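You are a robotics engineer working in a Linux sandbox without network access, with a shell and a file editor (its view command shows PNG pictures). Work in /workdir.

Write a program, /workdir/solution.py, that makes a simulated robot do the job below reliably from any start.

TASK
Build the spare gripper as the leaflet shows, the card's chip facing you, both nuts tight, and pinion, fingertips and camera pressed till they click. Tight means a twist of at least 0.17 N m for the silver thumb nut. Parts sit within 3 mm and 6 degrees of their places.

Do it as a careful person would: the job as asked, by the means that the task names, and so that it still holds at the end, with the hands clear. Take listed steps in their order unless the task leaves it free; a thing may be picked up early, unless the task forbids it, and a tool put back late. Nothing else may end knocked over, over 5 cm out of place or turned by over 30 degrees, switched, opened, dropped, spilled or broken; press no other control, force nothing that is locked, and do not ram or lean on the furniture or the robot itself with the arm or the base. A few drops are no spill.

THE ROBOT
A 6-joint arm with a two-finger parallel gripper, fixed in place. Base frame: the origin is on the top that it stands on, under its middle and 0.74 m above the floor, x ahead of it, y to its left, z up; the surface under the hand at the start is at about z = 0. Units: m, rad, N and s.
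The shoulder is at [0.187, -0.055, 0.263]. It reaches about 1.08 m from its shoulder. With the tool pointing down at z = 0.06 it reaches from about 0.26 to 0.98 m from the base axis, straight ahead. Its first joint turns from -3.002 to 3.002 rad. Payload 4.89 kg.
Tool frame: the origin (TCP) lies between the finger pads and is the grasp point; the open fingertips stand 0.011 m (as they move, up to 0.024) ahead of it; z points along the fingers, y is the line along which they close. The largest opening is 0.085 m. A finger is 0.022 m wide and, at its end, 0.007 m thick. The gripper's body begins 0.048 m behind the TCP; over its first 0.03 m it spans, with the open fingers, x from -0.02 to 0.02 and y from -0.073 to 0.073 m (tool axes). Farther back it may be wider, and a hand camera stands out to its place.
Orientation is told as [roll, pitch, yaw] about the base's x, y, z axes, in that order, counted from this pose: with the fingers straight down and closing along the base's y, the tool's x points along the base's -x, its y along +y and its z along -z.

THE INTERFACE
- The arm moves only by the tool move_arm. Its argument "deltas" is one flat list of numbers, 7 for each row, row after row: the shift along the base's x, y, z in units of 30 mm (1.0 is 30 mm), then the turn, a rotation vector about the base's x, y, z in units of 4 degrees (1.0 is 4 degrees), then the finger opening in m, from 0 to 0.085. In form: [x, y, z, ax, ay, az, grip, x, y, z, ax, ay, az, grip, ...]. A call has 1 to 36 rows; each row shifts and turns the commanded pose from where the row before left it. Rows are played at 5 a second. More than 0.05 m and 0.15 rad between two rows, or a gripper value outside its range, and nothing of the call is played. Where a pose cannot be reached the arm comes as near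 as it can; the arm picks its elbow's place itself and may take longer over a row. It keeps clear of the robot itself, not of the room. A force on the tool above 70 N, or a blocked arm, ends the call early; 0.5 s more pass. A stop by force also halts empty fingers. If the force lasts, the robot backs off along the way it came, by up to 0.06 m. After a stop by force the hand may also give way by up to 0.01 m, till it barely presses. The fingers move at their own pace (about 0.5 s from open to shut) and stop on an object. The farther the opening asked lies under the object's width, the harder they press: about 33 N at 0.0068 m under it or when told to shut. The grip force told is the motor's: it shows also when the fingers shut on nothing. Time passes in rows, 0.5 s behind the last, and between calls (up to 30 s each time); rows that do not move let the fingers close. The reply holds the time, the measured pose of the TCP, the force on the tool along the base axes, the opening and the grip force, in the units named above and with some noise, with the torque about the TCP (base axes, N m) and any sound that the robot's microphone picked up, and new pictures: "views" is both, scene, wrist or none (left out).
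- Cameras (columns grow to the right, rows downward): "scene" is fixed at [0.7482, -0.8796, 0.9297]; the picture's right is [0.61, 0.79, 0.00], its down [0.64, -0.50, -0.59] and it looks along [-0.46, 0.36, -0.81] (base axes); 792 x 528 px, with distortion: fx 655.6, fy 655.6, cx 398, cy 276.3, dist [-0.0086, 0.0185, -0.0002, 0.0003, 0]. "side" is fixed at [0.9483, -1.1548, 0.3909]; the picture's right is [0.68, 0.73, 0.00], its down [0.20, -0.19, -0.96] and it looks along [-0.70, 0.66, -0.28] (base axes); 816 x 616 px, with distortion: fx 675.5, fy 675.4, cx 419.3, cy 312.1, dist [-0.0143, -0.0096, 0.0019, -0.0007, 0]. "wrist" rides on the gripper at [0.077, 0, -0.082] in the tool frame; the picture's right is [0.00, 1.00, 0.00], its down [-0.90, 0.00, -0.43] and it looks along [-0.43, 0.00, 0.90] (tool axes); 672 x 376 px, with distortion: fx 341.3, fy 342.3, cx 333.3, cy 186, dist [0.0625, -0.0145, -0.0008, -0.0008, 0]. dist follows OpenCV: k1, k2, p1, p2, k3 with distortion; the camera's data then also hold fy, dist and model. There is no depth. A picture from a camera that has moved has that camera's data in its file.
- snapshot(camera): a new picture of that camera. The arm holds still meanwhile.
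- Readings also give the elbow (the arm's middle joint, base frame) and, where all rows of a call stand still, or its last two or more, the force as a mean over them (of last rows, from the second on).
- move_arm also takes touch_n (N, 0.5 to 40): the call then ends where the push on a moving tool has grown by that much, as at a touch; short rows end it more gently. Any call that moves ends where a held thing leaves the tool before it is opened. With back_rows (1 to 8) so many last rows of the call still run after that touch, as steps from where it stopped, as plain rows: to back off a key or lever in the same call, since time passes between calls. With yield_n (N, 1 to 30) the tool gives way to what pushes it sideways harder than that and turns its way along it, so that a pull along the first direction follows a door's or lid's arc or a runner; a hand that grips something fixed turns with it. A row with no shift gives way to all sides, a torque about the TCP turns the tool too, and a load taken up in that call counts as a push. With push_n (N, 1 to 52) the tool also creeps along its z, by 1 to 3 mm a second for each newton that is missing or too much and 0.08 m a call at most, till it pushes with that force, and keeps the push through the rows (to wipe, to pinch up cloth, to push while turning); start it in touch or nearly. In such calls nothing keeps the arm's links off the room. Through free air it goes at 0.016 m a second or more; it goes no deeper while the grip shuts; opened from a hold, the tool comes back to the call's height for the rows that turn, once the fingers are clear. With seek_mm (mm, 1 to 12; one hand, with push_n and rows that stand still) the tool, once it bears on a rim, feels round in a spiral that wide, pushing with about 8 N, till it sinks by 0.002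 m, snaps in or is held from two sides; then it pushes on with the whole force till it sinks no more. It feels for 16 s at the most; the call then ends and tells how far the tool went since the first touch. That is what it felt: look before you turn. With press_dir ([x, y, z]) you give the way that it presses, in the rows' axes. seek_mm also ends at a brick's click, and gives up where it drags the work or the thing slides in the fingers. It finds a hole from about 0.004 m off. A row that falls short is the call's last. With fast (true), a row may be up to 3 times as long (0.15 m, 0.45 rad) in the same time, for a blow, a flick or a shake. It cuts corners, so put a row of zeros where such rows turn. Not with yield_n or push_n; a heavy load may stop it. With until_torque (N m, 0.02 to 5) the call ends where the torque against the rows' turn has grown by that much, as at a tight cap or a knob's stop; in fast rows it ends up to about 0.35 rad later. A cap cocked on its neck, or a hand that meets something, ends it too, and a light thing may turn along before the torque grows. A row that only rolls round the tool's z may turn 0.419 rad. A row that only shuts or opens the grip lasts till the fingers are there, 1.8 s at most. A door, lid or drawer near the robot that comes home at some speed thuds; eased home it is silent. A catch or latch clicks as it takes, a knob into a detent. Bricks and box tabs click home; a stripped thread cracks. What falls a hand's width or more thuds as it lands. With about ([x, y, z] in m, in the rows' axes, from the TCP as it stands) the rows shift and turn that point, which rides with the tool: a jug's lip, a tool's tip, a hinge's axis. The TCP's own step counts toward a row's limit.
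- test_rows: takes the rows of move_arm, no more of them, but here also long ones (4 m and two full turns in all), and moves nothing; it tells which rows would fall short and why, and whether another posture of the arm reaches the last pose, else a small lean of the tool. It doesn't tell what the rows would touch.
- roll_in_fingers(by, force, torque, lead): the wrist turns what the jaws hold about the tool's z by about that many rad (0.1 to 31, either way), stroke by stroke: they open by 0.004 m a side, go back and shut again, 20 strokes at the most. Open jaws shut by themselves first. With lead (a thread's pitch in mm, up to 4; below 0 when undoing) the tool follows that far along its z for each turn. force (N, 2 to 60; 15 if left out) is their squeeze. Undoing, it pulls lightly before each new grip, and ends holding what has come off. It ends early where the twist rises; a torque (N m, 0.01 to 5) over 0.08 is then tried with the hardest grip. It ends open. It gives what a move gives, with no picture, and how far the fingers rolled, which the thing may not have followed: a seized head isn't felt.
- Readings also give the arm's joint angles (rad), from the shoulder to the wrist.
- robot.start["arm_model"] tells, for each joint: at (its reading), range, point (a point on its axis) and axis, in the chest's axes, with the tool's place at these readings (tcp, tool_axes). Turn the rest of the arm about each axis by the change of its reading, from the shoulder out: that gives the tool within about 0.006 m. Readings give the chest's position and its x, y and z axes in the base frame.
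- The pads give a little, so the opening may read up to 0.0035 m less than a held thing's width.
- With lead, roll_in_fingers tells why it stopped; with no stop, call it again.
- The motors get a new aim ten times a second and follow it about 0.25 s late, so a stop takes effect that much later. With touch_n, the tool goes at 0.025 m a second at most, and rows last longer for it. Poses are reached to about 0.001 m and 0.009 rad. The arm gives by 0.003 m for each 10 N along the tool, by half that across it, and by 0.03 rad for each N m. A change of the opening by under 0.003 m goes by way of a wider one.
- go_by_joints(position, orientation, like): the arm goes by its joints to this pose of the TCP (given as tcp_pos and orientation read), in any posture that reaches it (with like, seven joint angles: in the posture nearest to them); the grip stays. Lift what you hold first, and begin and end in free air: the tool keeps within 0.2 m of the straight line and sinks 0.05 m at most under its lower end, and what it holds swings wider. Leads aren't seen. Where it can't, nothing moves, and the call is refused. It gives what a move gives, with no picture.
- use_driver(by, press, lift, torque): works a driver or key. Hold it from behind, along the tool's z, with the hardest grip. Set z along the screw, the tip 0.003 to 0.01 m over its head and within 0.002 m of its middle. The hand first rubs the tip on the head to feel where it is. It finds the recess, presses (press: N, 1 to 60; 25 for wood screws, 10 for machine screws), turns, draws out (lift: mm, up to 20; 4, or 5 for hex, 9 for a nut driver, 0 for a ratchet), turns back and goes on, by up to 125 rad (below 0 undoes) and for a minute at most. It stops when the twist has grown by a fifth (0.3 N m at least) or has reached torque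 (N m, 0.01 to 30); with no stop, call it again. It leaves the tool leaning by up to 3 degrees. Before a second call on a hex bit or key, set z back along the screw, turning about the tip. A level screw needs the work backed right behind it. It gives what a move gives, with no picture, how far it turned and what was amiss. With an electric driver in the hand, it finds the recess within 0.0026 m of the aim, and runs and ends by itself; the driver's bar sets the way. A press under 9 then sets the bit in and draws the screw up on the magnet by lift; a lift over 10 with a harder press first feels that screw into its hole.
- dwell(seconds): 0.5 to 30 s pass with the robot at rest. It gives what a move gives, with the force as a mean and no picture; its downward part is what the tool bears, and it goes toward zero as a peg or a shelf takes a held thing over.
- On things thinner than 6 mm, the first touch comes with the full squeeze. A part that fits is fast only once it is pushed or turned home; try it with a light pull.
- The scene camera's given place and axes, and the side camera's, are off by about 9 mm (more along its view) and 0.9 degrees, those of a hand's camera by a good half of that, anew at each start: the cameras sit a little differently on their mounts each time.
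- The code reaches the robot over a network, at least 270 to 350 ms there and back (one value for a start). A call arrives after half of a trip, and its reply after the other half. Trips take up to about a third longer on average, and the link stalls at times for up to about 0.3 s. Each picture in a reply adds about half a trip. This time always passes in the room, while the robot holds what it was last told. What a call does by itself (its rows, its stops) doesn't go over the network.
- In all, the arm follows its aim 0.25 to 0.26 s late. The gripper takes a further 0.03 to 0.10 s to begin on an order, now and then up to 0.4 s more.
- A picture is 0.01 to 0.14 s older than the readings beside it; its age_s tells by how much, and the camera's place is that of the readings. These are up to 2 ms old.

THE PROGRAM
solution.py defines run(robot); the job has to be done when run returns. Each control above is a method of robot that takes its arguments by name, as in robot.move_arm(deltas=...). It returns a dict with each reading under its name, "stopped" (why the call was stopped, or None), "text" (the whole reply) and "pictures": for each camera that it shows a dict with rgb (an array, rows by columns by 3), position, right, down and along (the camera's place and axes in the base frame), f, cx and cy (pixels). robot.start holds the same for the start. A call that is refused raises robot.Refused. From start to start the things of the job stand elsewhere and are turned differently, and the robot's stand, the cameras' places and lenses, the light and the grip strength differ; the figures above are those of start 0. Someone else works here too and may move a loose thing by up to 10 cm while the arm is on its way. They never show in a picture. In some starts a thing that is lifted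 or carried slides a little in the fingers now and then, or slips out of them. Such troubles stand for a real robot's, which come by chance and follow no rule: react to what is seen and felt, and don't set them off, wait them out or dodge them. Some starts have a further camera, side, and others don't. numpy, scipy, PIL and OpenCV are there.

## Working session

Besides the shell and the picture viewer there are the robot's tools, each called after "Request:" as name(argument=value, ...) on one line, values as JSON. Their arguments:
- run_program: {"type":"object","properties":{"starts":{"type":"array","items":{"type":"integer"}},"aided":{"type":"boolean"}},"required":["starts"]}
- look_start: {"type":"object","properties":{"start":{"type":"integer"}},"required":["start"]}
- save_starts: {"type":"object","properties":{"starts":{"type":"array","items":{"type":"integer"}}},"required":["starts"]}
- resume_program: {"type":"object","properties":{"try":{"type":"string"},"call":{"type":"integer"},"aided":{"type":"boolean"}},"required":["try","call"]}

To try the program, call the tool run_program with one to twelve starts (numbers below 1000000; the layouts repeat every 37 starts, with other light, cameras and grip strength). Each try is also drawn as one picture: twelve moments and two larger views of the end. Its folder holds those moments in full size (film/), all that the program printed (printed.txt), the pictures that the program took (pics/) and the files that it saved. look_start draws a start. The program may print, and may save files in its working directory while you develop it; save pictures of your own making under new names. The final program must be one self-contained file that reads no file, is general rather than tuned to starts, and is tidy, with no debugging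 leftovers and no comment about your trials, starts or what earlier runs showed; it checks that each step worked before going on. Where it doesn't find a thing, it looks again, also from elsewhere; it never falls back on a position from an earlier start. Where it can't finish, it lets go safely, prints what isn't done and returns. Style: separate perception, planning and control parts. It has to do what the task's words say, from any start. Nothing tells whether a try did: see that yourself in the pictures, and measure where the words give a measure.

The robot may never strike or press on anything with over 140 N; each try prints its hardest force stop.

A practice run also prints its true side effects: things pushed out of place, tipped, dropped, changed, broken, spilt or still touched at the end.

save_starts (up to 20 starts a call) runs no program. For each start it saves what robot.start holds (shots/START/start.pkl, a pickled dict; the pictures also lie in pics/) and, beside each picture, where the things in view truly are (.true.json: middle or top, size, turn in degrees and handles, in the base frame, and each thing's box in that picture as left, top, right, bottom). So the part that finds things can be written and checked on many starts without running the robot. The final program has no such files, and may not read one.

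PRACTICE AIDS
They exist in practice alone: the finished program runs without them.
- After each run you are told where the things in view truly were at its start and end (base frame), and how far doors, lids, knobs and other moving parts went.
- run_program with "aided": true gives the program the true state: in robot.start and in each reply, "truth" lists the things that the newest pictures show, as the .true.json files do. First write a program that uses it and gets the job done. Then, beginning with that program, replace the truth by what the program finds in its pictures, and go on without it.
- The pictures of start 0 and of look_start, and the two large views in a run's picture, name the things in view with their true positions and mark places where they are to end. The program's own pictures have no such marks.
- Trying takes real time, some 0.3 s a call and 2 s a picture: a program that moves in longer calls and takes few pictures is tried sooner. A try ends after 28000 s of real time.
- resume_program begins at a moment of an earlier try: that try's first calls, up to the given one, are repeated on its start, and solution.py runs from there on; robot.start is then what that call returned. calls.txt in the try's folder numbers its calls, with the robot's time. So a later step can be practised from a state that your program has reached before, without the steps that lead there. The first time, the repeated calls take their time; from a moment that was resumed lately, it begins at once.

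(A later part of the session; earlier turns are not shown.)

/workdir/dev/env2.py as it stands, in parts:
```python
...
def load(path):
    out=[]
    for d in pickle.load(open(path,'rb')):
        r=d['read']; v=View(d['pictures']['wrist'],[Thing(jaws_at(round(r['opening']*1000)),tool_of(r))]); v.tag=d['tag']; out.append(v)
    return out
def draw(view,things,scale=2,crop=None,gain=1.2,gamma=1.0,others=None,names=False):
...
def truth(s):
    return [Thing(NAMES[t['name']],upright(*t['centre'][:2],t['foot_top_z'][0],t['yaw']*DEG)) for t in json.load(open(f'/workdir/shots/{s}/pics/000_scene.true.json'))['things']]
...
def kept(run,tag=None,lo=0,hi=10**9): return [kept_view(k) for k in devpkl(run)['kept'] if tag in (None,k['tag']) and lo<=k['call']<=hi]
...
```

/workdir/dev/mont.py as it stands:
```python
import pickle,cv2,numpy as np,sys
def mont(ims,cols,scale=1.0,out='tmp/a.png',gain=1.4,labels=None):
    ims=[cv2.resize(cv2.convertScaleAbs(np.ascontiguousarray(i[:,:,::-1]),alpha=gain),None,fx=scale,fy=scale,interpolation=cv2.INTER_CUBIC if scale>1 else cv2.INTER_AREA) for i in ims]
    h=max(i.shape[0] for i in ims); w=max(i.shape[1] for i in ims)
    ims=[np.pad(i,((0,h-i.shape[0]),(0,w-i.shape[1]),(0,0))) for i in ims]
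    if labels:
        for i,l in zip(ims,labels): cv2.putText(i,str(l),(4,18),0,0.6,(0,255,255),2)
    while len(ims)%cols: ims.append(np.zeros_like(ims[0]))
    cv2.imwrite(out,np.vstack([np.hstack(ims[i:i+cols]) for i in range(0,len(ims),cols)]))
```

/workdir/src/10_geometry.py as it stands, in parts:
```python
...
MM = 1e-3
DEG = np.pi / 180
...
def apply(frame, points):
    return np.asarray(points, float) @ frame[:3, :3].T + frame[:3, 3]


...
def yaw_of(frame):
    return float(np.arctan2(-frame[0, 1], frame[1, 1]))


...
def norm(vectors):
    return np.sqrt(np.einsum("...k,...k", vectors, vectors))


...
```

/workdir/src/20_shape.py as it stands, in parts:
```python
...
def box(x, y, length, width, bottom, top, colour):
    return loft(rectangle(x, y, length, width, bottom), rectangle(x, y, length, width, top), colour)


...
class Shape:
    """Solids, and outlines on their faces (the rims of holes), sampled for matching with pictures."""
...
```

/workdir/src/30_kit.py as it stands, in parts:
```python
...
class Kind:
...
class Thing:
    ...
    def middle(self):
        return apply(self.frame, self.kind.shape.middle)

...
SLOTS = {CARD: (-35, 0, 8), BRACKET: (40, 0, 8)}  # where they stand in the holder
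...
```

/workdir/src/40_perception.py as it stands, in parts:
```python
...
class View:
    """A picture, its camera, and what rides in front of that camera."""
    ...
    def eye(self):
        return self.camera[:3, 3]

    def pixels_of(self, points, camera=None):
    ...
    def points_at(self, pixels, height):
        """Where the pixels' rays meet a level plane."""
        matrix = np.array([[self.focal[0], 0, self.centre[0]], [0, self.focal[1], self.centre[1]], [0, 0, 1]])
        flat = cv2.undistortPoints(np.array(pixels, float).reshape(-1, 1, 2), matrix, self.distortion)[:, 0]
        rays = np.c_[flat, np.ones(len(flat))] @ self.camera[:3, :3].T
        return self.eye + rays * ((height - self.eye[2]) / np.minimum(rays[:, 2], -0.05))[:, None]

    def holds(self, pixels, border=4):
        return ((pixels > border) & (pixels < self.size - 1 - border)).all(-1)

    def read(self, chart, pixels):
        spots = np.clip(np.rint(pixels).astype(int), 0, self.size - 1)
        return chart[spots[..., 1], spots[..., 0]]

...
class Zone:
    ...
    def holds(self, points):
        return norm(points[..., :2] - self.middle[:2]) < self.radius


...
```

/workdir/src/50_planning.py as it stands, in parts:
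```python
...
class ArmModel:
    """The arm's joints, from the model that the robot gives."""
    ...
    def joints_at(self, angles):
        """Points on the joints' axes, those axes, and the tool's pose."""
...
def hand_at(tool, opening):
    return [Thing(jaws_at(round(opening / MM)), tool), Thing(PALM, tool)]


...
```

```bash
cd /workdir && cat dev/ex_body.py dev/ex_plan.py dev/devtail.py dev/env2.py; cat tmp/j1.py tmp/j2.py
```

```text
def experiment(b):
    arm=b.arm; rng=np.random.default_rng(1); out=[]
    b.world.housing=Thing(HOUSING,upright(0.27,-0.49))
    arm.travel(tool_pose((0.33,-0.33,0.25),-70*DEG))
    while len(out)<700:
        t=tool_pose((rng.uniform(0.12,0.3),rng.uniform(-0.33,-0.08),rng.uniform(0.02,0.16)),rng.uniform(-220,80)*DEG,rng.uniform(-60,60)*DEG)
        a=arm.model.solve(t)
        if a is None or (a[2]<135*DEG and rng.random()<0.85): continue
        spin=arm.model.spin(arm.aim,t); hi=raised(t,0.25-t[2,3])
        arm.asked_opening=0.04
        poses=[blend(arm.aim,t,s,spin) for s in (0.25,0.5,0.75,1)]
        try: r=arm.robot.test_rows(deltas=arm._deltas(poses))['text']
        except arm.robot.Refused as e: r='REFUSED '+str(e)
        out.append((t,a,r))
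    _pickle.dump((out,_START[0]),open('body.pkl','wb'))
_NAMES={'gear motor':MOTOR,'teal cover plate':COVER,'blue spacer':SPACER,'steel roller':ROLLER,'red end stop':STOP,'toothed rack':RACK,'orange finger':FINGER,'green circuit card':CARD,'camera bracket':BRACKET,'brass pinion':PINION,'rubber fingertip':TIP}
def experiment(b):
    arm,w=b.arm,b.world; tr=arm.robot.start['truth']
    if isinstance(tr,dict): tr=tr.get('things',tr)
    true=[Thing(_NAMES[t['name']],upright(*t['centre'][:2],t['foot_top_z'][0],t['yaw']*DEG)) for t in tr if t['name'] in _NAMES]
    b.lookout.survey(); checkpoint(b,'motor')
    errs=[(t.kind.name,min([norm((t.middle-u.middle)[:2]) for u in w.loose if u.kind is t.kind]+[1])/MM) for t in true]
    trace('ERR',[f"{n}{e:.1f}" for n,e in errs if e>1.5])
    out=[]
    for step in STEPS:
        for hop in range(4):
            t0=_time.process_time(); c0=_CALLS[0]; arm.held=None
            if not any(t.kind is step.kind for t in w.loose): out.append(step.name+':ABSENT'); break
            pick=b.first_in_reach(picks_for(arm.model,w,step))
            if pick is None: out.append(step.name+':NOPICK'); w.loose.remove([t for t in w.loose if t.kind is step.kind][0]); break
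            w.loose.remove(pick.site.part); arm.held=pick.grip
            put=b.first_in_reach(puts_for(arm.model,w,list(targets(w,step)),pick.grip))
            if put is None: out.append(step.name+':NOPUT'); break
            n=_CALLS[0]-c0; dt=_time.process_time()-t0
            if lean_of(pick.tool)>24*DEG or n>6 or dt>12 or not put.site.step or pick.merit<0.2 or pick.grip.merit<0.25:
                out.append(f"{step.name}:w{pick.grip.width/MM:.0f},y{yaw_of(pick.tool)/DEG:.0f},l{lean_of(pick.tool)/DEG:.0f},g{pick.grip.merit:.2f},m{pick.merit:.2f},n{n},{dt:.0f}s{'' if put.site.step else ',BENCH'}")
            if put.site.step: break
            w.loose.append(put.part.at(raised(put.part.frame,-lowest([put.part]))))
        w.done.append(step.name)
    arm.held=None
    trace('PLAN',out)


# ---- development harness
import pickle as _pickle, time as _time, base64 as _b64, traceback as _tb
_KEPT=[]; _LINES=[]; _CALLS=[0]; _T0=_time.time(); _SHOW=[]
KINDS={k.name:k for k in (HOUSING,HOLDER,MOTOR,PINION,SPACER,ROLLER,STOP,RACK,COVER,NUT,BRACKET,CARD,FINGER,TIP,CAMERA,LEAFLET)}
def _fmt(x):
    if isinstance(x,(float,np.floating)): return f"{x:.2f}"
    if isinstance(x,(list,tuple,np.ndarray)): return "["+" ".join(_fmt(v) if not isinstance(v,(float,np.floating)) or abs(v)<1 else f"{v:.1f}" for v in x)+"]"
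    return str(x)
def trace(*a): _LINES.append(f"{_CALLS[0]:4d} "+" ".join(_fmt(x) for x in a))
_PLAIN=('time','tcp_pos','orientation','force','moment','opening','finger_force','joint angles','elbow','chest position','chest axes','mean force','joints allow','stopped in row','hardest press','stops so far')
_REPLIES=[]
def trace_reply(r):
    _REPLIES.append((_CALLS[0],{k:v for k,v in r.items() if k not in('pictures',)}))
    ex=[l[:230] for l in r['text'].split('\n') if not l.startswith(_PLAIN) or (l.startswith('stopped in row') and 'as much as was asked' not in l)]
    if ex: trace("     >",*ex)
def _pack(t): return (t.kind.name,t.frame,getattr(t.kind,'opening',None))
def keep(tag,view,things,others=()):
    _KEPT.append(dict(tag=tag,call=getattr(view,'call',_CALLS[0]),picture=view.picture,camera=view.camera,rider=getattr(view,'hand',None),things=[_pack(t) for t in things],others=[_pack(t) for t in others]))
_view_init=View.__init__
def _init(self,picture,riders=(),*a,**k):
    _view_init(self,picture,riders,*a,**k); self.call=_CALLS[0]
    self.picture=dict(picture,rgb=cv2.imencode('.png',picture['rgb'])[1].tobytes())
    self.hand=(riders[0].frame,_REPLIES[-1][1]['opening']) if len(riders) else None
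View.__init__=_init
_STATES={}
def _state(v):
    if isinstance(v,Thing): return ('thing',v.kind.name,v.frame.tolist())
    if isinstance(v,np.ndarray): return ('array',v.tolist())
    if isinstance(v,dict): return ('dict',{k:_state(x) for k,x in v.items()})
    if isinstance(v,list): return ('list',[_state(x) for x in v])
    return ('plain',float(v) if isinstance(v,np.floating) else v)
def _unstate(s):
    if s[0]=='thing': return Thing(KINDS[s[1]],np.array(s[2]))
    if s[0]=='array': return np.array(s[1])
    if s[0]=='dict': return {k:_unstate(x) for k,x in s[1].items()}
    if s[0]=='list': return [_unstate(x) for x in s[1]]
    return s[1]
def checkpoint(b,name):
    _STATES[name]=dict(call=_CALLS[0],world={k:_state(v) for k,v in vars(b.world).items()},lookout={k:_state(getattr(b.lookout,k)) for k in('bench_middle','mount','correction')},arm={k:_state(getattr(b.arm,k)) for k in('aim','doubt','asked_opening')},start=_START[0])
class _Counting:
    def __init__(s,robot): s._r=robot; s.start=robot.start; s.Refused=robot.Refused
    def __getattr__(s,n):
        f=getattr(s._r,n)
        def g(**k):
            _CALLS[0]+=1; return f(**k)
        return g
_START=[None]; _run=run; _RESUME=None; _EXPERIMENT=None
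def run(robot):
    robot=_Counting(robot)
    try:
        if _RESUME:
            _CALLS[0]=_RESUME['call']; _START[0]=_RESUME['start']
            def resumed(b,robot):
                robot.start=dict(robot.start,**_RESUME['start'])
                b.world=World(**{k:_unstate(v) for k,v in _RESUME['world'].items()}); b.arm=Arm(robot,b.world)
                b.lookout=Lookout.__new__(Lookout); b.lookout.arm=b.arm; b.lookout.world=b.world; b.misses=0; b.tried=[]; b.has_slid=False; b.missing=None
                for part in('lookout','arm'):
                    for k,v in _RESUME[part].items(): setattr(getattr(b,part),k,_unstate(v))
            Builder.__init__=resumed; Lookout.survey=lambda self:None
        else: _START[0]={k:robot.start[k] for k in('arm_model','chest position')}
        if _EXPERIMENT: _EXPERIMENT(Builder(robot))
        else: _run(robot)
    except Exception:
        trace(_tb.format_exc()); print(_tb.format_exc()[-600:])
    finally:
        trace('real time',_time.time()-_T0,'cpu',_time.process_time(),'rss',__import__('resource').getrusage(0).ru_maxrss//1024)
        open('trace.txt','w').write("\n".join(_LINES)+"\n")
        _pickle.dump(dict(kept=_KEPT,states=_STATES,replies=_REPLIES),open('dev.pkl','wb'))
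import sys,pickle,json,glob,time; sys.path.insert(0,'/workdir/dev')
for f in sorted(glob.glob('/workdir/src/*.py')): exec(compile(open(f).read(),f,'exec'))
from mont import mont
np.set_printoptions(precision=1,suppress=True,linewidth=170)
def tool_of(read):
    T=np.eye(4); T[:3,:3]=Rotation.from_euler('xyz',read['orientation']).as_matrix()@FINGERS_DOWN[:3,:3]; T[:3,3]=read['tcp_pos']; return T
def load(path):
    out=[]
    for d in pickle.load(open(path,'rb')):
        r=d['read']; v=View(d['pictures']['wrist'],[Thing(jaws_at(round(r['opening']*1000)),tool_of(r))]); v.tag=d['tag']; out.append(v)
    return out
def draw(view,things,scale=2,crop=None,gain=1.2,gamma=1.0,others=None,names=False):
    im=(255*(np.clip(view.image,0,255)/255.)**gamma).astype(np.uint8)
    im=cv2.resize(cv2.convertScaleAbs(im,alpha=gain),None,fx=scale,fy=scale,interpolation=cv2.INTER_CUBIC)
    al=[np.zeros((0,2))]
    for t in things:
        _,uv,n=visible_edges(view,t,things if others is None else others); al.append(uv)
        for p in uv: cv2.circle(im,tuple(((p+0.5)*scale*4-2).astype(int)),3,(255,0,255),-1,cv2.LINE_AA,2)
        if names and len(uv): cv2.putText(im,t.kind.name[:6],tuple((uv.max(0)*scale).astype(int)),0,0.5,(255,255,0),1)
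    if crop:
        al=np.vstack(al)
        if len(al)==0: return im[:10,:10]
        lo=np.maximum((al.min(0)-crop)*scale,0).astype(int); hi=((al.max(0)+crop)*scale).astype(int); im=im[lo[1]:hi[1],lo[0]:hi[0]]
    return im
NAMES={'gear motor':MOTOR,'teal cover plate':COVER,'blue spacer':SPACER,'steel roller':ROLLER,'red end stop':STOP,'toothed rack':RACK,'orange finger':FINGER,'green circuit card':CARD,'camera bracket':BRACKET,'brass pinion':PINION,'rubber fingertip':TIP}
def truth(s):
    return [Thing(NAMES[t['name']],upright(*t['centre'][:2],t['foot_top_z'][0],t['yaw']*DEG)) for t in json.load(open(f'/workdir/shots/{s}/pics/000_scene.true.json'))['things']]
KINDS={k.name:k for k in (HOUSING,HOLDER,MOTOR,PINION,SPACER,ROLLER,STOP,RACK,COVER,NUT,BRACKET,CARD,FINGER,TIP,CAMERA,LEAFLET)}
def unstate(s):
    if s[0]=='thing': return Thing(KINDS[s[1]],np.array(s[2]))
    if s[0]=='array': return np.array(s[1])
    if s[0]=='dict': return {k:unstate(x) for k,x in s[1].items()}
    if s[0]=='list': return [unstate(x) for x in s[1]]
    return s[1]
def devpkl(run): return pickle.load(open(f'/workdir/runs/{run}/dev.pkl','rb'))
def kept_view(k):
    p=dict(k['picture'],rgb=cv2.imdecode(np.frombuffer(k['picture']['rgb'],np.uint8),1))
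    r=[Thing(jaws_at(round(k['rider'][1]*1000)),k['rider'][0])] if k['rider'] else []
    v=View(p,r); v.camera=k['camera']; v.tag=k['tag']; v.call=k['call']
    v.things=[Thing(KINDS[t[0]],t[1]) for t in k['things']]; v.others=[Thing(KINDS[t[0]],t[1]) for t in k['others']]
    return v
def kept(run,tag=None,lo=0,hi=10**9): return [kept_view(k) for k in devpkl(run)['kept'] if tag in (None,k['tag']) and lo<=k['call']<=hi]
def state(run,name):
    s=devpkl(run)['states'][name]; return {k:unstate(v) for k,v in s['builder'].items()},ArmModel(s['start'])

def world_at(run,name):
    s=devpkl(run)['states'][name]; return World(**{k:unstate(v) for k,v in s['world'].items()}),ArmModel(s['start'])
def trace(*a): pass
def keep(*a): pass
exec(open('dev/env2.py').read())
import collections
out,st=pickle.load(open('runs/023_start15/body.pkl','rb')); m=ArmModel(st)
print(collections.Counter(re.sub(r'[\d.]+ (m|rad)','#',r)[:170] for t,a,r in out).most_common(12))
y=np.array([('row 4: the arm would meet' in r) for t,a,r in out]); ok=np.array(['fall short' not in r for t,a,r in out])
print(y.sum(),ok.sum())
def seg(a,b,n=12): return np.linspace(a,b,n)
F={}
rows=[]
for t,a,r in out:
    p,ax,_=m.joints_at(a)
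    parts={'fore':seg(p[2],p[3]),'w1':p[3:4],'w12':seg(p[3],p[4]),'w2':p[4:5],'w23':seg(p[4],p[5]),'w3':p[5:6],'tool':apply(t,seg((0,0,-0.2),(0,0,-0.05))),'cam':apply(t,[(0.077,0,-0.09)]),'tcp':t[None,:3,3],'w1cap':p[3:4]-0.05*ax[3]*np.sign(ax[3]@(p[4]-p[3]))}
    up=p[2]+ax[1]*(ax[1]@(p[1]-p[2]))
    body={'axis':seg((0.06,0,0),(0.06,0,0.3),30),'shoulder':p[1:2],'upper':seg(p[1],up,30),'sh0':np.array([[0.06,0,0.263]])}
    rows.append({f'{k}-{j}':cdist(v,u).min() for k,v in parts.items() for j,u in body.items()}|{'-elbow':-a[2]})
keys=list(rows[0]); X=np.array([[r[k] for k in keys] for r in rows])
left=y.copy()
for it in range(4):
    th=X[ok].min(0); th2=np.sort(X[ok],0)[1]; cover=((X<th2)&left[:,None]).sum(0); o=np.argsort(-cover)[:4]
    print([(keys[i],round(th[i],3),round(th2[i],3),cover[i]) for i in o]); left&=~(X[:,o[0]]<th2[o[0]]); print('left',left.sum())
A=np.array([a for t,a,r in out])/DEG; P=np.array([m.joints_at(a)[0] for t,a,r in out])*1000; T=np.array([t[:3,3] for t,a,r in out])*1000
def sc(u,v,l):
    im=np.full((380,380,3),255,np.uint8); U=(u-u.min())/np.ptp(u)*360+10; V=370-(v-v.min())/np.ptp(v)*340
    for i in range(len(u)): cv2.circle(im,(int(U[i]),int(V[i])),2,(0,160,0) if ok[i] else (255,0,0) if y[i] else (0,0,255),-1)
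    cv2.putText(im,f"{l} {u.min():.0f}..{u.max():.0f} / {v.min():.0f}..{v.max():.0f}",(2,14),0,0.45,(0,0,0),1); return im
ims=[sc(A[:,2],A[:,3],'q3 q4'),sc(A[:,2],A[:,1],'q3 q2'),sc(A[:,3],A[:,4],'q4 q5'),sc(A[:,0],A[:,2],'q1 q3'),sc(P[:,3,0],P[:,3,1],'w1 xy'),sc(P[:,4,0],P[:,4,1],'w2 xy'),sc(np.hypot(P[:,3,0]-60,P[:,3,1]),P[:,3,2],'w1 r z'),sc(T[:,0],T[:,1],'tcp xy')]
mont(ims,4,1.0,out='/workdir/tmp/a.png',gain=1.0)
exec(open('tmp/j1.py').read().split('left=y.copy()')[0].replace('print(coll','(coll'))
A=np.array([a for t,a,r in out])/DEG; P=np.array([m.joints_at(a)[0] for t,a,r in out])
d=np.array([norm(np.linspace(p[2,:2],p[3,:2],12)-(-0.13,-0.18)).min() for p in P])
sel=d>0.14; bad=~ok[sel]; Xs=X[sel]; res=[]
for j,k in enumerate(keys):
    o=np.argsort(Xs[:,j]); gain=np.cumsum(np.where(bad[o],1,-1)); i=gain.argmax(); res.append((gain[i],k,round(Xs[o[i],j],3),bad[o][:i+1].sum(),i+1))
print(bad.sum(),sel.sum()); print(sorted(res)[::-1][:6])
T=np.array([t for t,a,r in out])[sel]; Z=T[:,:3,2]; toward=-unit((T[:,:3,3]-(0.06,0,0))*(1,1,0))
def sc(u,v,l):
    im=np.full((380,380,3),255,np.uint8); U=(u-u.min())/np.ptp(u)*360+10; V=370-(v-v.min())/np.ptp(v)*340
    for i in range(len(u)): cv2.circle(im,(int(U[i]),int(V[i])),2,(255,0,0) if bad[i] else (0,160,0),-1)
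    cv2.putText(im,f"{l} {u.min():.0f}..{u.max():.0f} / {v.min():.0f}..{v.max():.0f}",(2,14),0,0.45,(0,0,0),1); return im
A=A[sel]; r=norm((T[:,:3,3]-(0.06,0,0))*(1,1,0))*1000
mont([sc(r,(Z*toward).sum(1)*100,'r lean'),sc(r,T[:,2,3]*1000,'r z'),sc(T[:,0,3]*1000,T[:,1,3]*1000,'xy'),sc(A[:,2],A[:,3],'q3q4')],4,1.0,out='/workdir/tmp/a.png',gain=1.0)
```

```bash
cd /workdir && export OMP_NUM_THREADS=1 OPENBLAS_NUM_THREADS=1 && ls shots/15/pics && cat > tmp/k1.py <<'E'
exec(open('dev/env2.py').read())
out=[]
for s in range(37):
    tr={t.kind.name:t for t in truth(s)}
    b,c=tr.get('bracket'),tr.get('card')
    if b is None or c is None: print(s,'none'); continue
    if min(norm(b.middle[:2]),norm(c.middle[:2]))<0.42: print(s,'bracket',b.middle[:2]/MM,round(yaw_of(b.frame)/DEG),'card',c.middle[:2]/MM, round(yaw_of(c.frame)/DEG))
print('others near')
for s in range(37):
    print(s,[(t.kind.name[:4],int(t.middle[0]/MM),int(t.middle[1]/MM)) for t in truth(s) if t.middle[1]>-0.26 and t.middle[0]<0.26 and t.kind not in SLOTS])
E
python3 tmp/k1.py
```

```text
000_scene.json
000_scene.png
000_scene.true.json
000_side.json
000_side.png
000_side.true.json
000_wrist.json
000_wrist.png
000_wrist.true.json
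0 bracket [ 156. -312.] 94 card [ 162.7 -387. ] 94
1 bracket [ 152. -247.] 119 card [ 189.6 -311.7] 119
2 bracket [ 205. -270.] 81 card [ 194.7 -344.1] 81
3 bracket [ 186. -233.] 94 card [ 193.7 -308. ] 94
4 bracket [ 170. -244.] 103 card [ 188.7 -316.8] 103
5 bracket [ 168. -207.] 87 card [ 161.7 -282. ] 87
6 bracket [ 185. -338.] 57 card [ 145.6 -402.4] 57
7 bracket [ 181. -198.] 83 card [ 174.7 -272.1] 83
8 bracket [ 188. -218.] 81 card [ 178.7 -292.1] 81
9 bracket [ 192. -314.] 84 card [ 185.7 -389.1] 84
10 bracket [ 152. -257.] 103 card [ 171.7 -329.8] 103
11 bracket [ 156. -237.] 81 card [ 146.7 -311.1] 81
12 bracket [ 210. -292.] 67 card [ 179.6 -360.3] 67
13 bracket [ 179. -323.] 70 card [ 155.7 -394.2] 70
14 bracket [ 188. -186.] 82 card [ 179.7 -260.1] 82
15 bracket [ 171. -197.] 109 card [ 196.7 -267.8] 109
16 bracket [ 183. -178.] 87 card [ 180.7 -253. ] 87
17 bracket [ 166. -191.] 92 card [ 169.7 -266. ] 92
18 bracket [ 165. -205.] 94 card [ 168.7 -279. ] 94
19 bracket [ 205. -180.] 83 card [ 198.7 -255.1] 83
20 bracket [ 204. -261.] 83 card [ 196.7 -336.1] 83
21 bracket [ 145. -323.] 77 card [ 129.7 -396.2] 77
22 bracket [ 170. -209.] 106 card [ 188.7 -281.8] 106
23 bracket [ 196. -237.] 89 card [ 197.7 -312. ] 89
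24 bracket [ 135. -247.] 94 card [ 142.7 -322. ] 94
25 bracket [ 132. -279.] 100 card [ 146.7 -352.9] 100
26 bracket [ 191. -243.] 76 card [ 174.7 -316.2] 76
27 bracket [ 174. -308.] 85 card [ 169.7 -383.1] 85
28 bracket [ 188. -226.] 72 card [ 166.7 -298.2] 72
29 bracket [ 181. -240.] 101 card [ 196.7 -313.9] 101
30 bracket [ 195. -224.] 87 card [ 192.7 -299. ] 87
31 bracket [ 150. -334.] 90 card [ 151.7 -409. ] 90
32 bracket [ 145. -275.] 111 card [ 174.7 -343.7] 111
33 bracket [ 178. -227.] 78 card [ 163.7 -301.1] 78
34 bracket [ 197. -246.] 89 card [ 196.7 -321. ] 89
35 bracket [ 202. -205.] 80 card [ 190.7 -279.1] 80
36 bracket [ 201. -277.] 84 card [ 194.7 -352.1] 84
others near
0 []
1 []
2 []
3 []
4 []
5 [('fing', 236, -213)]
6 []
7 []
8 []
9 [('fing', 246, -208)]
10 []
11 []
12 [('fing', 238, -248)]
13 []
14 []
15 []
16 []
17 []
18 []
19 []
20 []
21 []
22 []
23 []
24 []
25 [('fing', 226, -242)]
26 [('fing', 250, -236)]
27 []
28 []
29 []
30 []
31 []
32 [('fing', 238, -253)]
33 [('fing', 251, -219)]
34 []
35 []
36 []
```

View /workdir/shots/15/pics/000_scene.png

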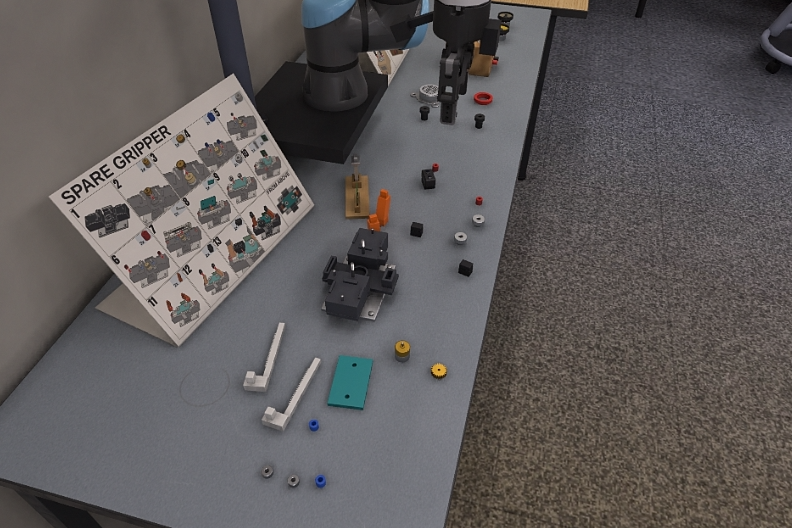

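```bash
cd /workdir && export OMP_NUM_THREADS=1 OPENBLAS_NUM_THREADS=1 && cat > tmp/k2.py <<'E'
exec(open('dev/env2.py').read())
st=pickle.load(open('shots/15/start.pkl','rb'))
ims=[]
for cam,c in (('scene',(230,30,430,200)),('side',None)):
    v=View(st['pictures'][cam]); 
    p=v.pixels_of(np.array([[0.1,-0.1,0.08]]))[0]
    x0,y0=int(p[0]-110),int(p[1]-90)
    im=(255*(np.clip(v.image,0,255)/255.)**0.5).astype(np.uint8)
    im=cv2.resize(im[y0:y0+180,x0:x0+220],None,fx=4,fy=4,interpolation=cv2.INTER_CUBIC); ims.append(im); print(cam,x0,y0)
mont(ims,2,1.0,out='/workdir/tmp/a.png',gain=1.0)
E
python3 tmp/k2.py
```

```text
scene 226 36
side 760 295
```

View /workdir/tmp/a.png

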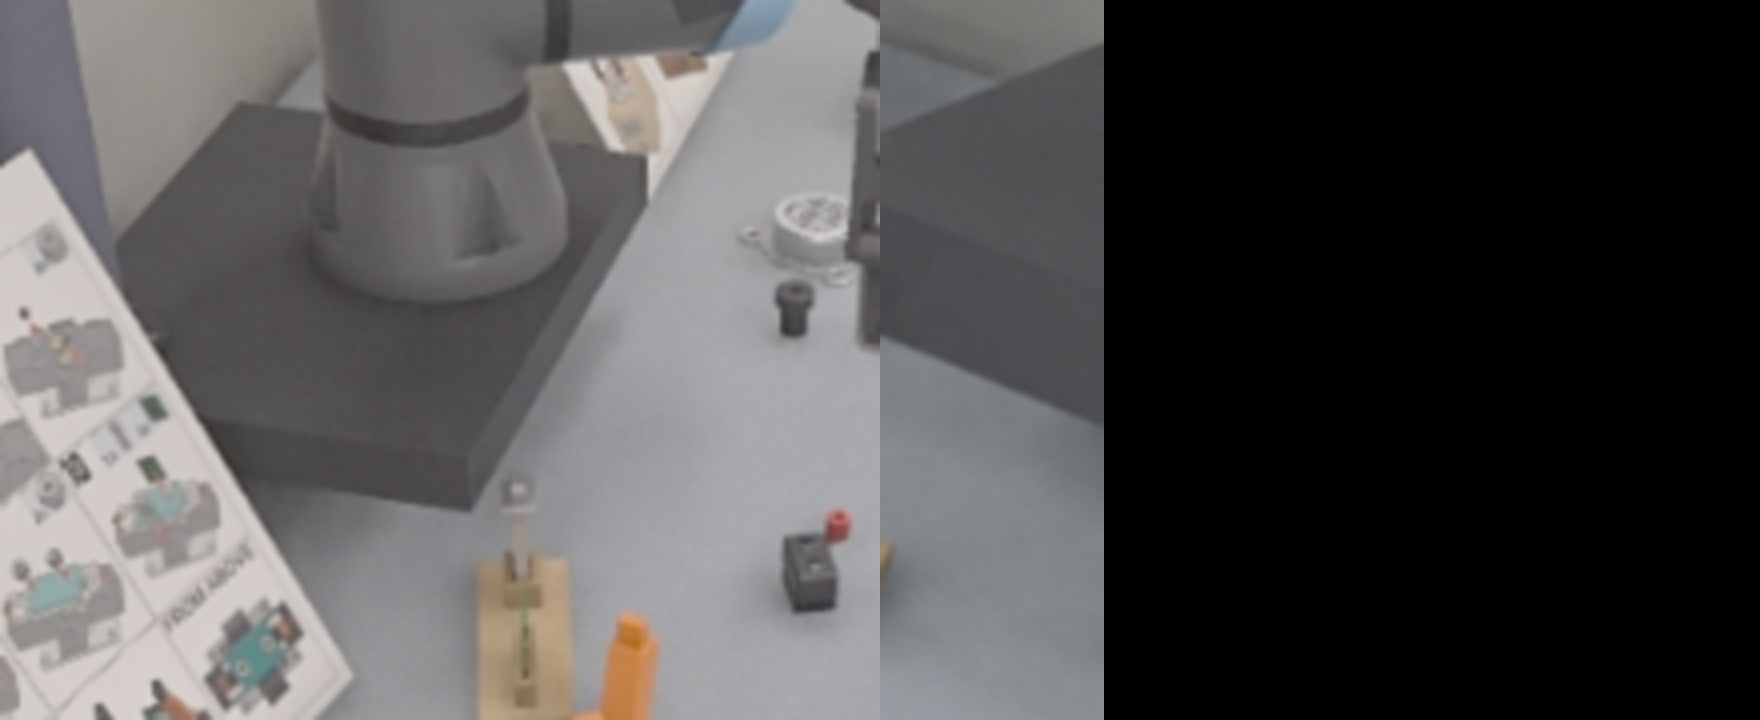

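```bash
cd /workdir && export OMP_NUM_THREADS=1 OPENBLAS_NUM_THREADS=1 && cat > tmp/k3.py <<'E'
exec(open('dev/env2.py').read())
st=pickle.load(open('shots/15/start.pkl','rb'))
v=View(st['pictures']['scene'])
for z in (0.1,): print(v.points_at([(342.6,150.1),(386.9,74.9),(285.9,61.1)],z)/MM)
for z in (0.07,0.06,0.05): print(v.points_at([(343.1,163.1)],z)/MM)
out,s0=pickle.load(open('runs/023_start15/body.pkl','rb')); m=ArmModel(s0)
ok=np.array(['fall short' not in r for t,a,r in out]); y=np.array([('row 4: the arm would meet' in r) for t,a,r in out])
P=np.array([m.joints_at(a)[0] for t,a,r in out])
d=np.array([norm(np.linspace(p[2,:2],p[3,:2],12)-(-0.13,-0.18)).min() for p in P])
sel=(d>0.14)&(ok|y)
H=[np.vstack([apply(h.frame,h.kind.shape.sparse_points) for h in hand_at(t,0.04)]) for t,a,r in out]
def boxd(p,lo,hi):
    q=np.maximum(lo-p,p-hi); return (norm(np.maximum(q,0))+np.minimum(q.max(-1),0)).min()
res=[]
for x in np.arange(0.12,0.2,0.01):
  for yy in np.arange(0.14,0.24,0.01):
    for z0 in (0.0,0.06):
        D=np.array([boxd(h,np.array([-0.1,-yy,z0]),np.array([x,yy,0.1])) for h,s in zip(H,sel) if s]); bad=~ok[sel]
        o=np.argsort(D); gain=np.cumsum(np.where(bad[o],1,-1)); i=gain.argmax(); res.append((gain[i],round(x,3),round(yy,3),z0,round(D[o[i]],4),bad[o][:i+1].sum(),i+1))
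print((~ok[sel]).sum(),sel.sum())
for r in sorted(res)[::-1][:10]: print(r)
E
timeout 500 python3 tmp/k3.py
```

```text
[[ 155.8 -214.5  100. ]
 [ 154.9  123.   100. ]
 [-112.   128.5  100. ]]
[[ 155.6 -217.1   70. ]]
[[ 150.3 -203.5   60. ]]
[[ 145.  -189.9   50. ]]
68 615
(np.int64(43), np.float64(0.17), np.float64(0.22), 0.06, np.float64(-0.009), np.int64(51), np.int64(59))
(np.int64(42), np.float64(0.18), np.float64(0.23), 0.06, np.float64(-0.0122), np.int64(54), np.int64(66))
(np.int64(42), np.float64(0.17), np.float64(0.23), 0.06, np.float64(-0.0109), np.int64(50), np.int64(58))
(np.int64(42), np.float64(0.16), np.float64(0.22), 0.06, np.float64(-0.0033), np.int64(52), np.int64(62))
(np.int64(42), np.float64(0.14), np.float64(0.2), 0.06, np.float64(0.0138), np.int64(54), np.int64(66))
(np.int64(41), np.float64(0.19), np.float64(0.23), 0.06, np.float64(-0.0153), np.int64(54), np.int64(67))
(np.int64(41), np.float64(0.16), np.float64(0.22), 0.0, np.float64(-0.0033), np.int64(52), np.int64(63))
(np.int64(41), np.float64(0.16), np.float64(0.21), 0.06, np.float64(-0.0028), np.int64(49), np.int64(57))
(np.int64(41), np.float64(0.15), np.float64(0.21), 0.06, np.float64(0.0078), np.int64(55), np.int64(69))
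(np.int64(41), np.float64(0.14), np.float64(0.2), 0.0, np.float64(0.0173), np.int64(58), np.int64(75))
```

```bash
cd /workdir && export OMP_NUM_THREADS=1 OPENBLAS_NUM_THREADS=1 && cat src/20_shape.py && cat > tmp/k4.py <<'E'
exec(open('dev/env2.py').read())
PL=Kind('plate',Shape([box(22,-45,266,340,70,100,'dark')],spacing=4.0),'dark',2*np.pi)
pl=Thing(PL,np.eye(4))
ims=[]
for run in ('022_start15','021_start17'):
    vs=[v for v in kept(run) if v.holds(v.pixels_of(np.array([[0.155,-0.215,0.1]])),20)[0] and (np.array([0.155,-0.215,0.1])-v.eye)@v.camera[:3,2]>0.05]
    print(run,[(v.tag,v.call) for v in vs])
    seen=set()
    for v in vs:
        if v.call in seen: continue
        seen.add(v.call); ims.append(draw(v,[pl],1,gamma=0.6))
mont(ims[:12],3,1.0,out='/workdir/tmp/a.png',gain=1.0)
E
timeout 500 python3 tmp/k4.py
```

```text
# ======================================================================================
# Shapes: unions of convex solids, with the edges that a camera can see of them
# ======================================================================================

@dataclass
class Solid:
    corners: np.ndarray
    colour: str
    edges: list = field(default_factory=list)
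    cylinder: tuple = None

    def planes(self):
        return np.unique(np.round(ConvexHull(self.corners).equations, 7), axis=0)


def loft(lower, upper, colour):
    """The solid between two polygons whose corners correspond."""
    lower, upper = np.array(lower, float) * MM, np.array(upper, float) * MM
    edges = []
    for i in range(len(lower)):
        edges += [(lower[i - 1], lower[i]), (upper[i - 1], upper[i]), (lower[i], upper[i])]
    return Solid(np.vstack([lower, upper]), colour, edges)


def rectangle(x, y, length, width, z):
    return [(x + a * length / 2, y + b * width / 2, z) for a, b in ((-1, -1), (1, -1), (1, 1), (-1, 1))]


def box(x, y, length, width, bottom, top, colour):
    return loft(rectangle(x, y, length, width, bottom), rectangle(x, y, length, width, top), colour)


def circle(x, y, diameter, z, sides=16):
    angles = (np.arange(sides) + 0.5) * 2 * np.pi / sides
    return np.c_[x + diameter / 2 * np.cos(angles), y + diameter / 2 * np.sin(angles), np.full(sides, z)]


def cylinder(x, y, diameter, bottom, top, colour):
    corners = np.vstack([circle(x, y, diameter, bottom), circle(x, y, diameter, top)])
    return Solid(corners * MM, colour, cylinder=tuple(np.array([x, y, diameter / 2, bottom, top]) * MM))


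class Shape:
    """Solids, and outlines on their faces (the rims of holes), sampled for matching with pictures."""

    def __init__(self, solids, outlines=(), spacing=1.5):
        self.solids = solids
        self.spacing = spacing * MM
        self.corners = np.vstack([solid.corners for solid in solids])
        self.low, self.high = self.corners.min(0), self.corners.max(0)
        self.middle = (self.low + self.high) / 2
        self.radius = norm(self.corners - self.middle).max()
        self._stack_planes()
        self._sample_edges([np.array(outline, float) * MM for outline in outlines])

    def _stack_planes(self):
        planes = [solid.planes() for solid in self.solids]
        self.planes = np.zeros((len(planes), max(map(len, planes)), 4), np.float32)
        self.planes[:, :, 3] = -1
        for i, rows in enumerate(planes):
            self.planes[i, :len(rows)] = rows

    def _steps(self, length, least=1):
        count = max(least, int(length / self.spacing))
        return (np.arange(count) + 0.5) / count

    def _line(self, start, end):
        along = self._steps(norm(end - start))[:, None]
        return np.c_[start + along * (end - start), np.tile(unit(end - start), (len(along), 1))]

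    def _ring(self, x, y, radius, z):
        angles = self._steps(2 * np.pi * radius, 12) * 2 * np.pi
        cos, sin, zero = np.cos(angles), np.sin(angles), 0 * angles
        return np.c_[x + radius * cos, y + radius * sin, z + zero, -sin, cos, zero]

    def _sample_edges(self, outlines):
        samples = [self._line(outline[i - 1], outline[i]) for outline in outlines for i in range(len(outline))]
        flanks = []
        for solid in self.solids:
            for start, end in solid.edges:
                line = self._line(start, end)
                samples.append(line[self._is_crease(line[:, :3], line[:, 3:])])
            if solid.cylinder:
                x, y, radius, bottom, top = solid.cylinder
                samples += [self._ring(x, y, radius, z) for z in (bottom, top)]
                heights = bottom + self._steps(top - bottom) * (top - bottom)
                flanks += [(x, y, z, side * radius) for z in heights for side in (-1, 1)]
        self.edge_points, self.edge_tangents = np.hsplit(np.vstack(samples), 2)
        self.flanks = np.array(flanks).reshape(-1, 4)
        self.surface_points = np.vstack([self.corners, self.edge_points, self.flanks[::4, :3]])
        self.sparse_points = np.vstack([self.corners, self.edge_points[::max(1, round(6 * MM / self.spacing))]])

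    @cached_property
    def centre(self):
        """Its centre of mass."""
        volumes = [ConvexHull(solid.corners).volume for solid in self.solids]
        return np.average([solid.corners.mean(0) for solid in self.solids], axis=0, weights=volumes)

    def steady_faces(self, jolt=9 * DEG):
        """The planes of its hull on which it stays lying, even when it is tipped by the jolt."""
        planes = ConvexHull(self.corners).equations
        normals, offsets = planes[:, :3], planes[:, 3]
        depths = -(normals @ self.centre + offsets)[:, None]
        sines = np.sqrt(np.maximum(0, 1 - (normals @ normals.T) ** 2))
        overhangs = (self.centre + depths * normals) @ normals.T + offsets + np.tan(jolt) * depths * sines
        return planes[overhangs.max(1) < 1e-6]

    def _heights(self, points):
        """The height of each point over each face of each solid."""
        normals = self.planes[:, :, :3].reshape(-1, 3)
        heights = points.astype(np.float32) @ normals.T
        return heights.reshape((len(points),) + self.planes.shape[:2]) + self.planes[:, :, 3]

    def distance(self, points):
        """How far, at least, each point lies outside the shape (below zero: inside)."""
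        return self._heights(points).max(2).min(1)

    def _is_crease(self, points, tangents):
        """False where an edge is buried or runs flush between two solids."""
        first = unit(np.cross(tangents, (0.31, 0.52, 0.8)))
        second = np.cross(tangents, first)
        angles = (np.arange(36) * np.pi / 18)[:, None, None]
        probes = points + 0.2 * MM * (np.cos(angles) * first + np.sin(angles) * second)
        inside = (self.distance(probes.reshape(-1, 3)) < 0).reshape(36, -1).sum(0)
        return (abs(inside - 18) > 1) & (inside < 35)

    def _passages(self, points, ends, margin):
        """Where lines from the points (0) through the ends (1) enter and leave each solid, grown by the margin."""
        start = self._heights(points) - np.float32(margin)
        rate = self._heights(ends) - np.float32(margin) - start
        crossing = -start / np.where(abs(rate) < 1e-9, np.float32(1e-9), rate)
        return np.where(rate <= -1e-9, crossing, 0).max(2), np.where(rate > -1e-9, crossing, 1).min(2)

    def hides(self, points, eye, margin=-0.15 * MM):
        """Which of the points the shape, grown by the margin, hides from the eye (all in its frame)."""
        enter, leave = self._passages(points, eye[None], margin)
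        return (np.maximum(enter, 0) < np.minimum(leave, 1)).any(1)

    def way_out(self, points, direction, margin):
        """How far the points must go in a direction till the shape, grown by the margin, lies behind them all."""
        enter, leave = self._passages(points, points + direction, margin)
        return float(leave[np.maximum(enter, 0) < leave].max(initial=0.0))

    def edges(self, eye):
        """Points and tangents of all edges, with the cylinders' flanks as the eye sees them."""
        centres, radii = self.flanks[:, :3], self.flanks[:, 3:]
        toward = (eye - centres) * (1, 1, 0)
        reach = np.maximum(norm(toward)[:, None], abs(radii) + 1e-6)
        toward = toward / reach
        across = np.cross((0, 0, 1), toward)
        flanks = centres + radii ** 2 / reach * toward + radii * np.sqrt(1 - (radii / reach) ** 2) * across
        upward = np.tile((0.0, 0.0, 1.0), (len(flanks), 1))
        return np.vstack([self.edge_points, flanks]), np.vstack([self.edge_tangents, upward])


022_start15 [('housing', 2), ('survey', 17), ('survey', 31)]
021_start17 [('survey', 15), ('survey', 29), ('sight', 351), ('sight', 352), ('sight', 358), ('holder', 364), ('holder', 366), ('holder', 368), ('sight', 410), ('sight', 411), ('sight', 417), ('holder', 423), ('holder', 425), ('holder', 428), ('sight', 470), ('sight', 471), ('sight', 473), ('hold', 476)]
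```

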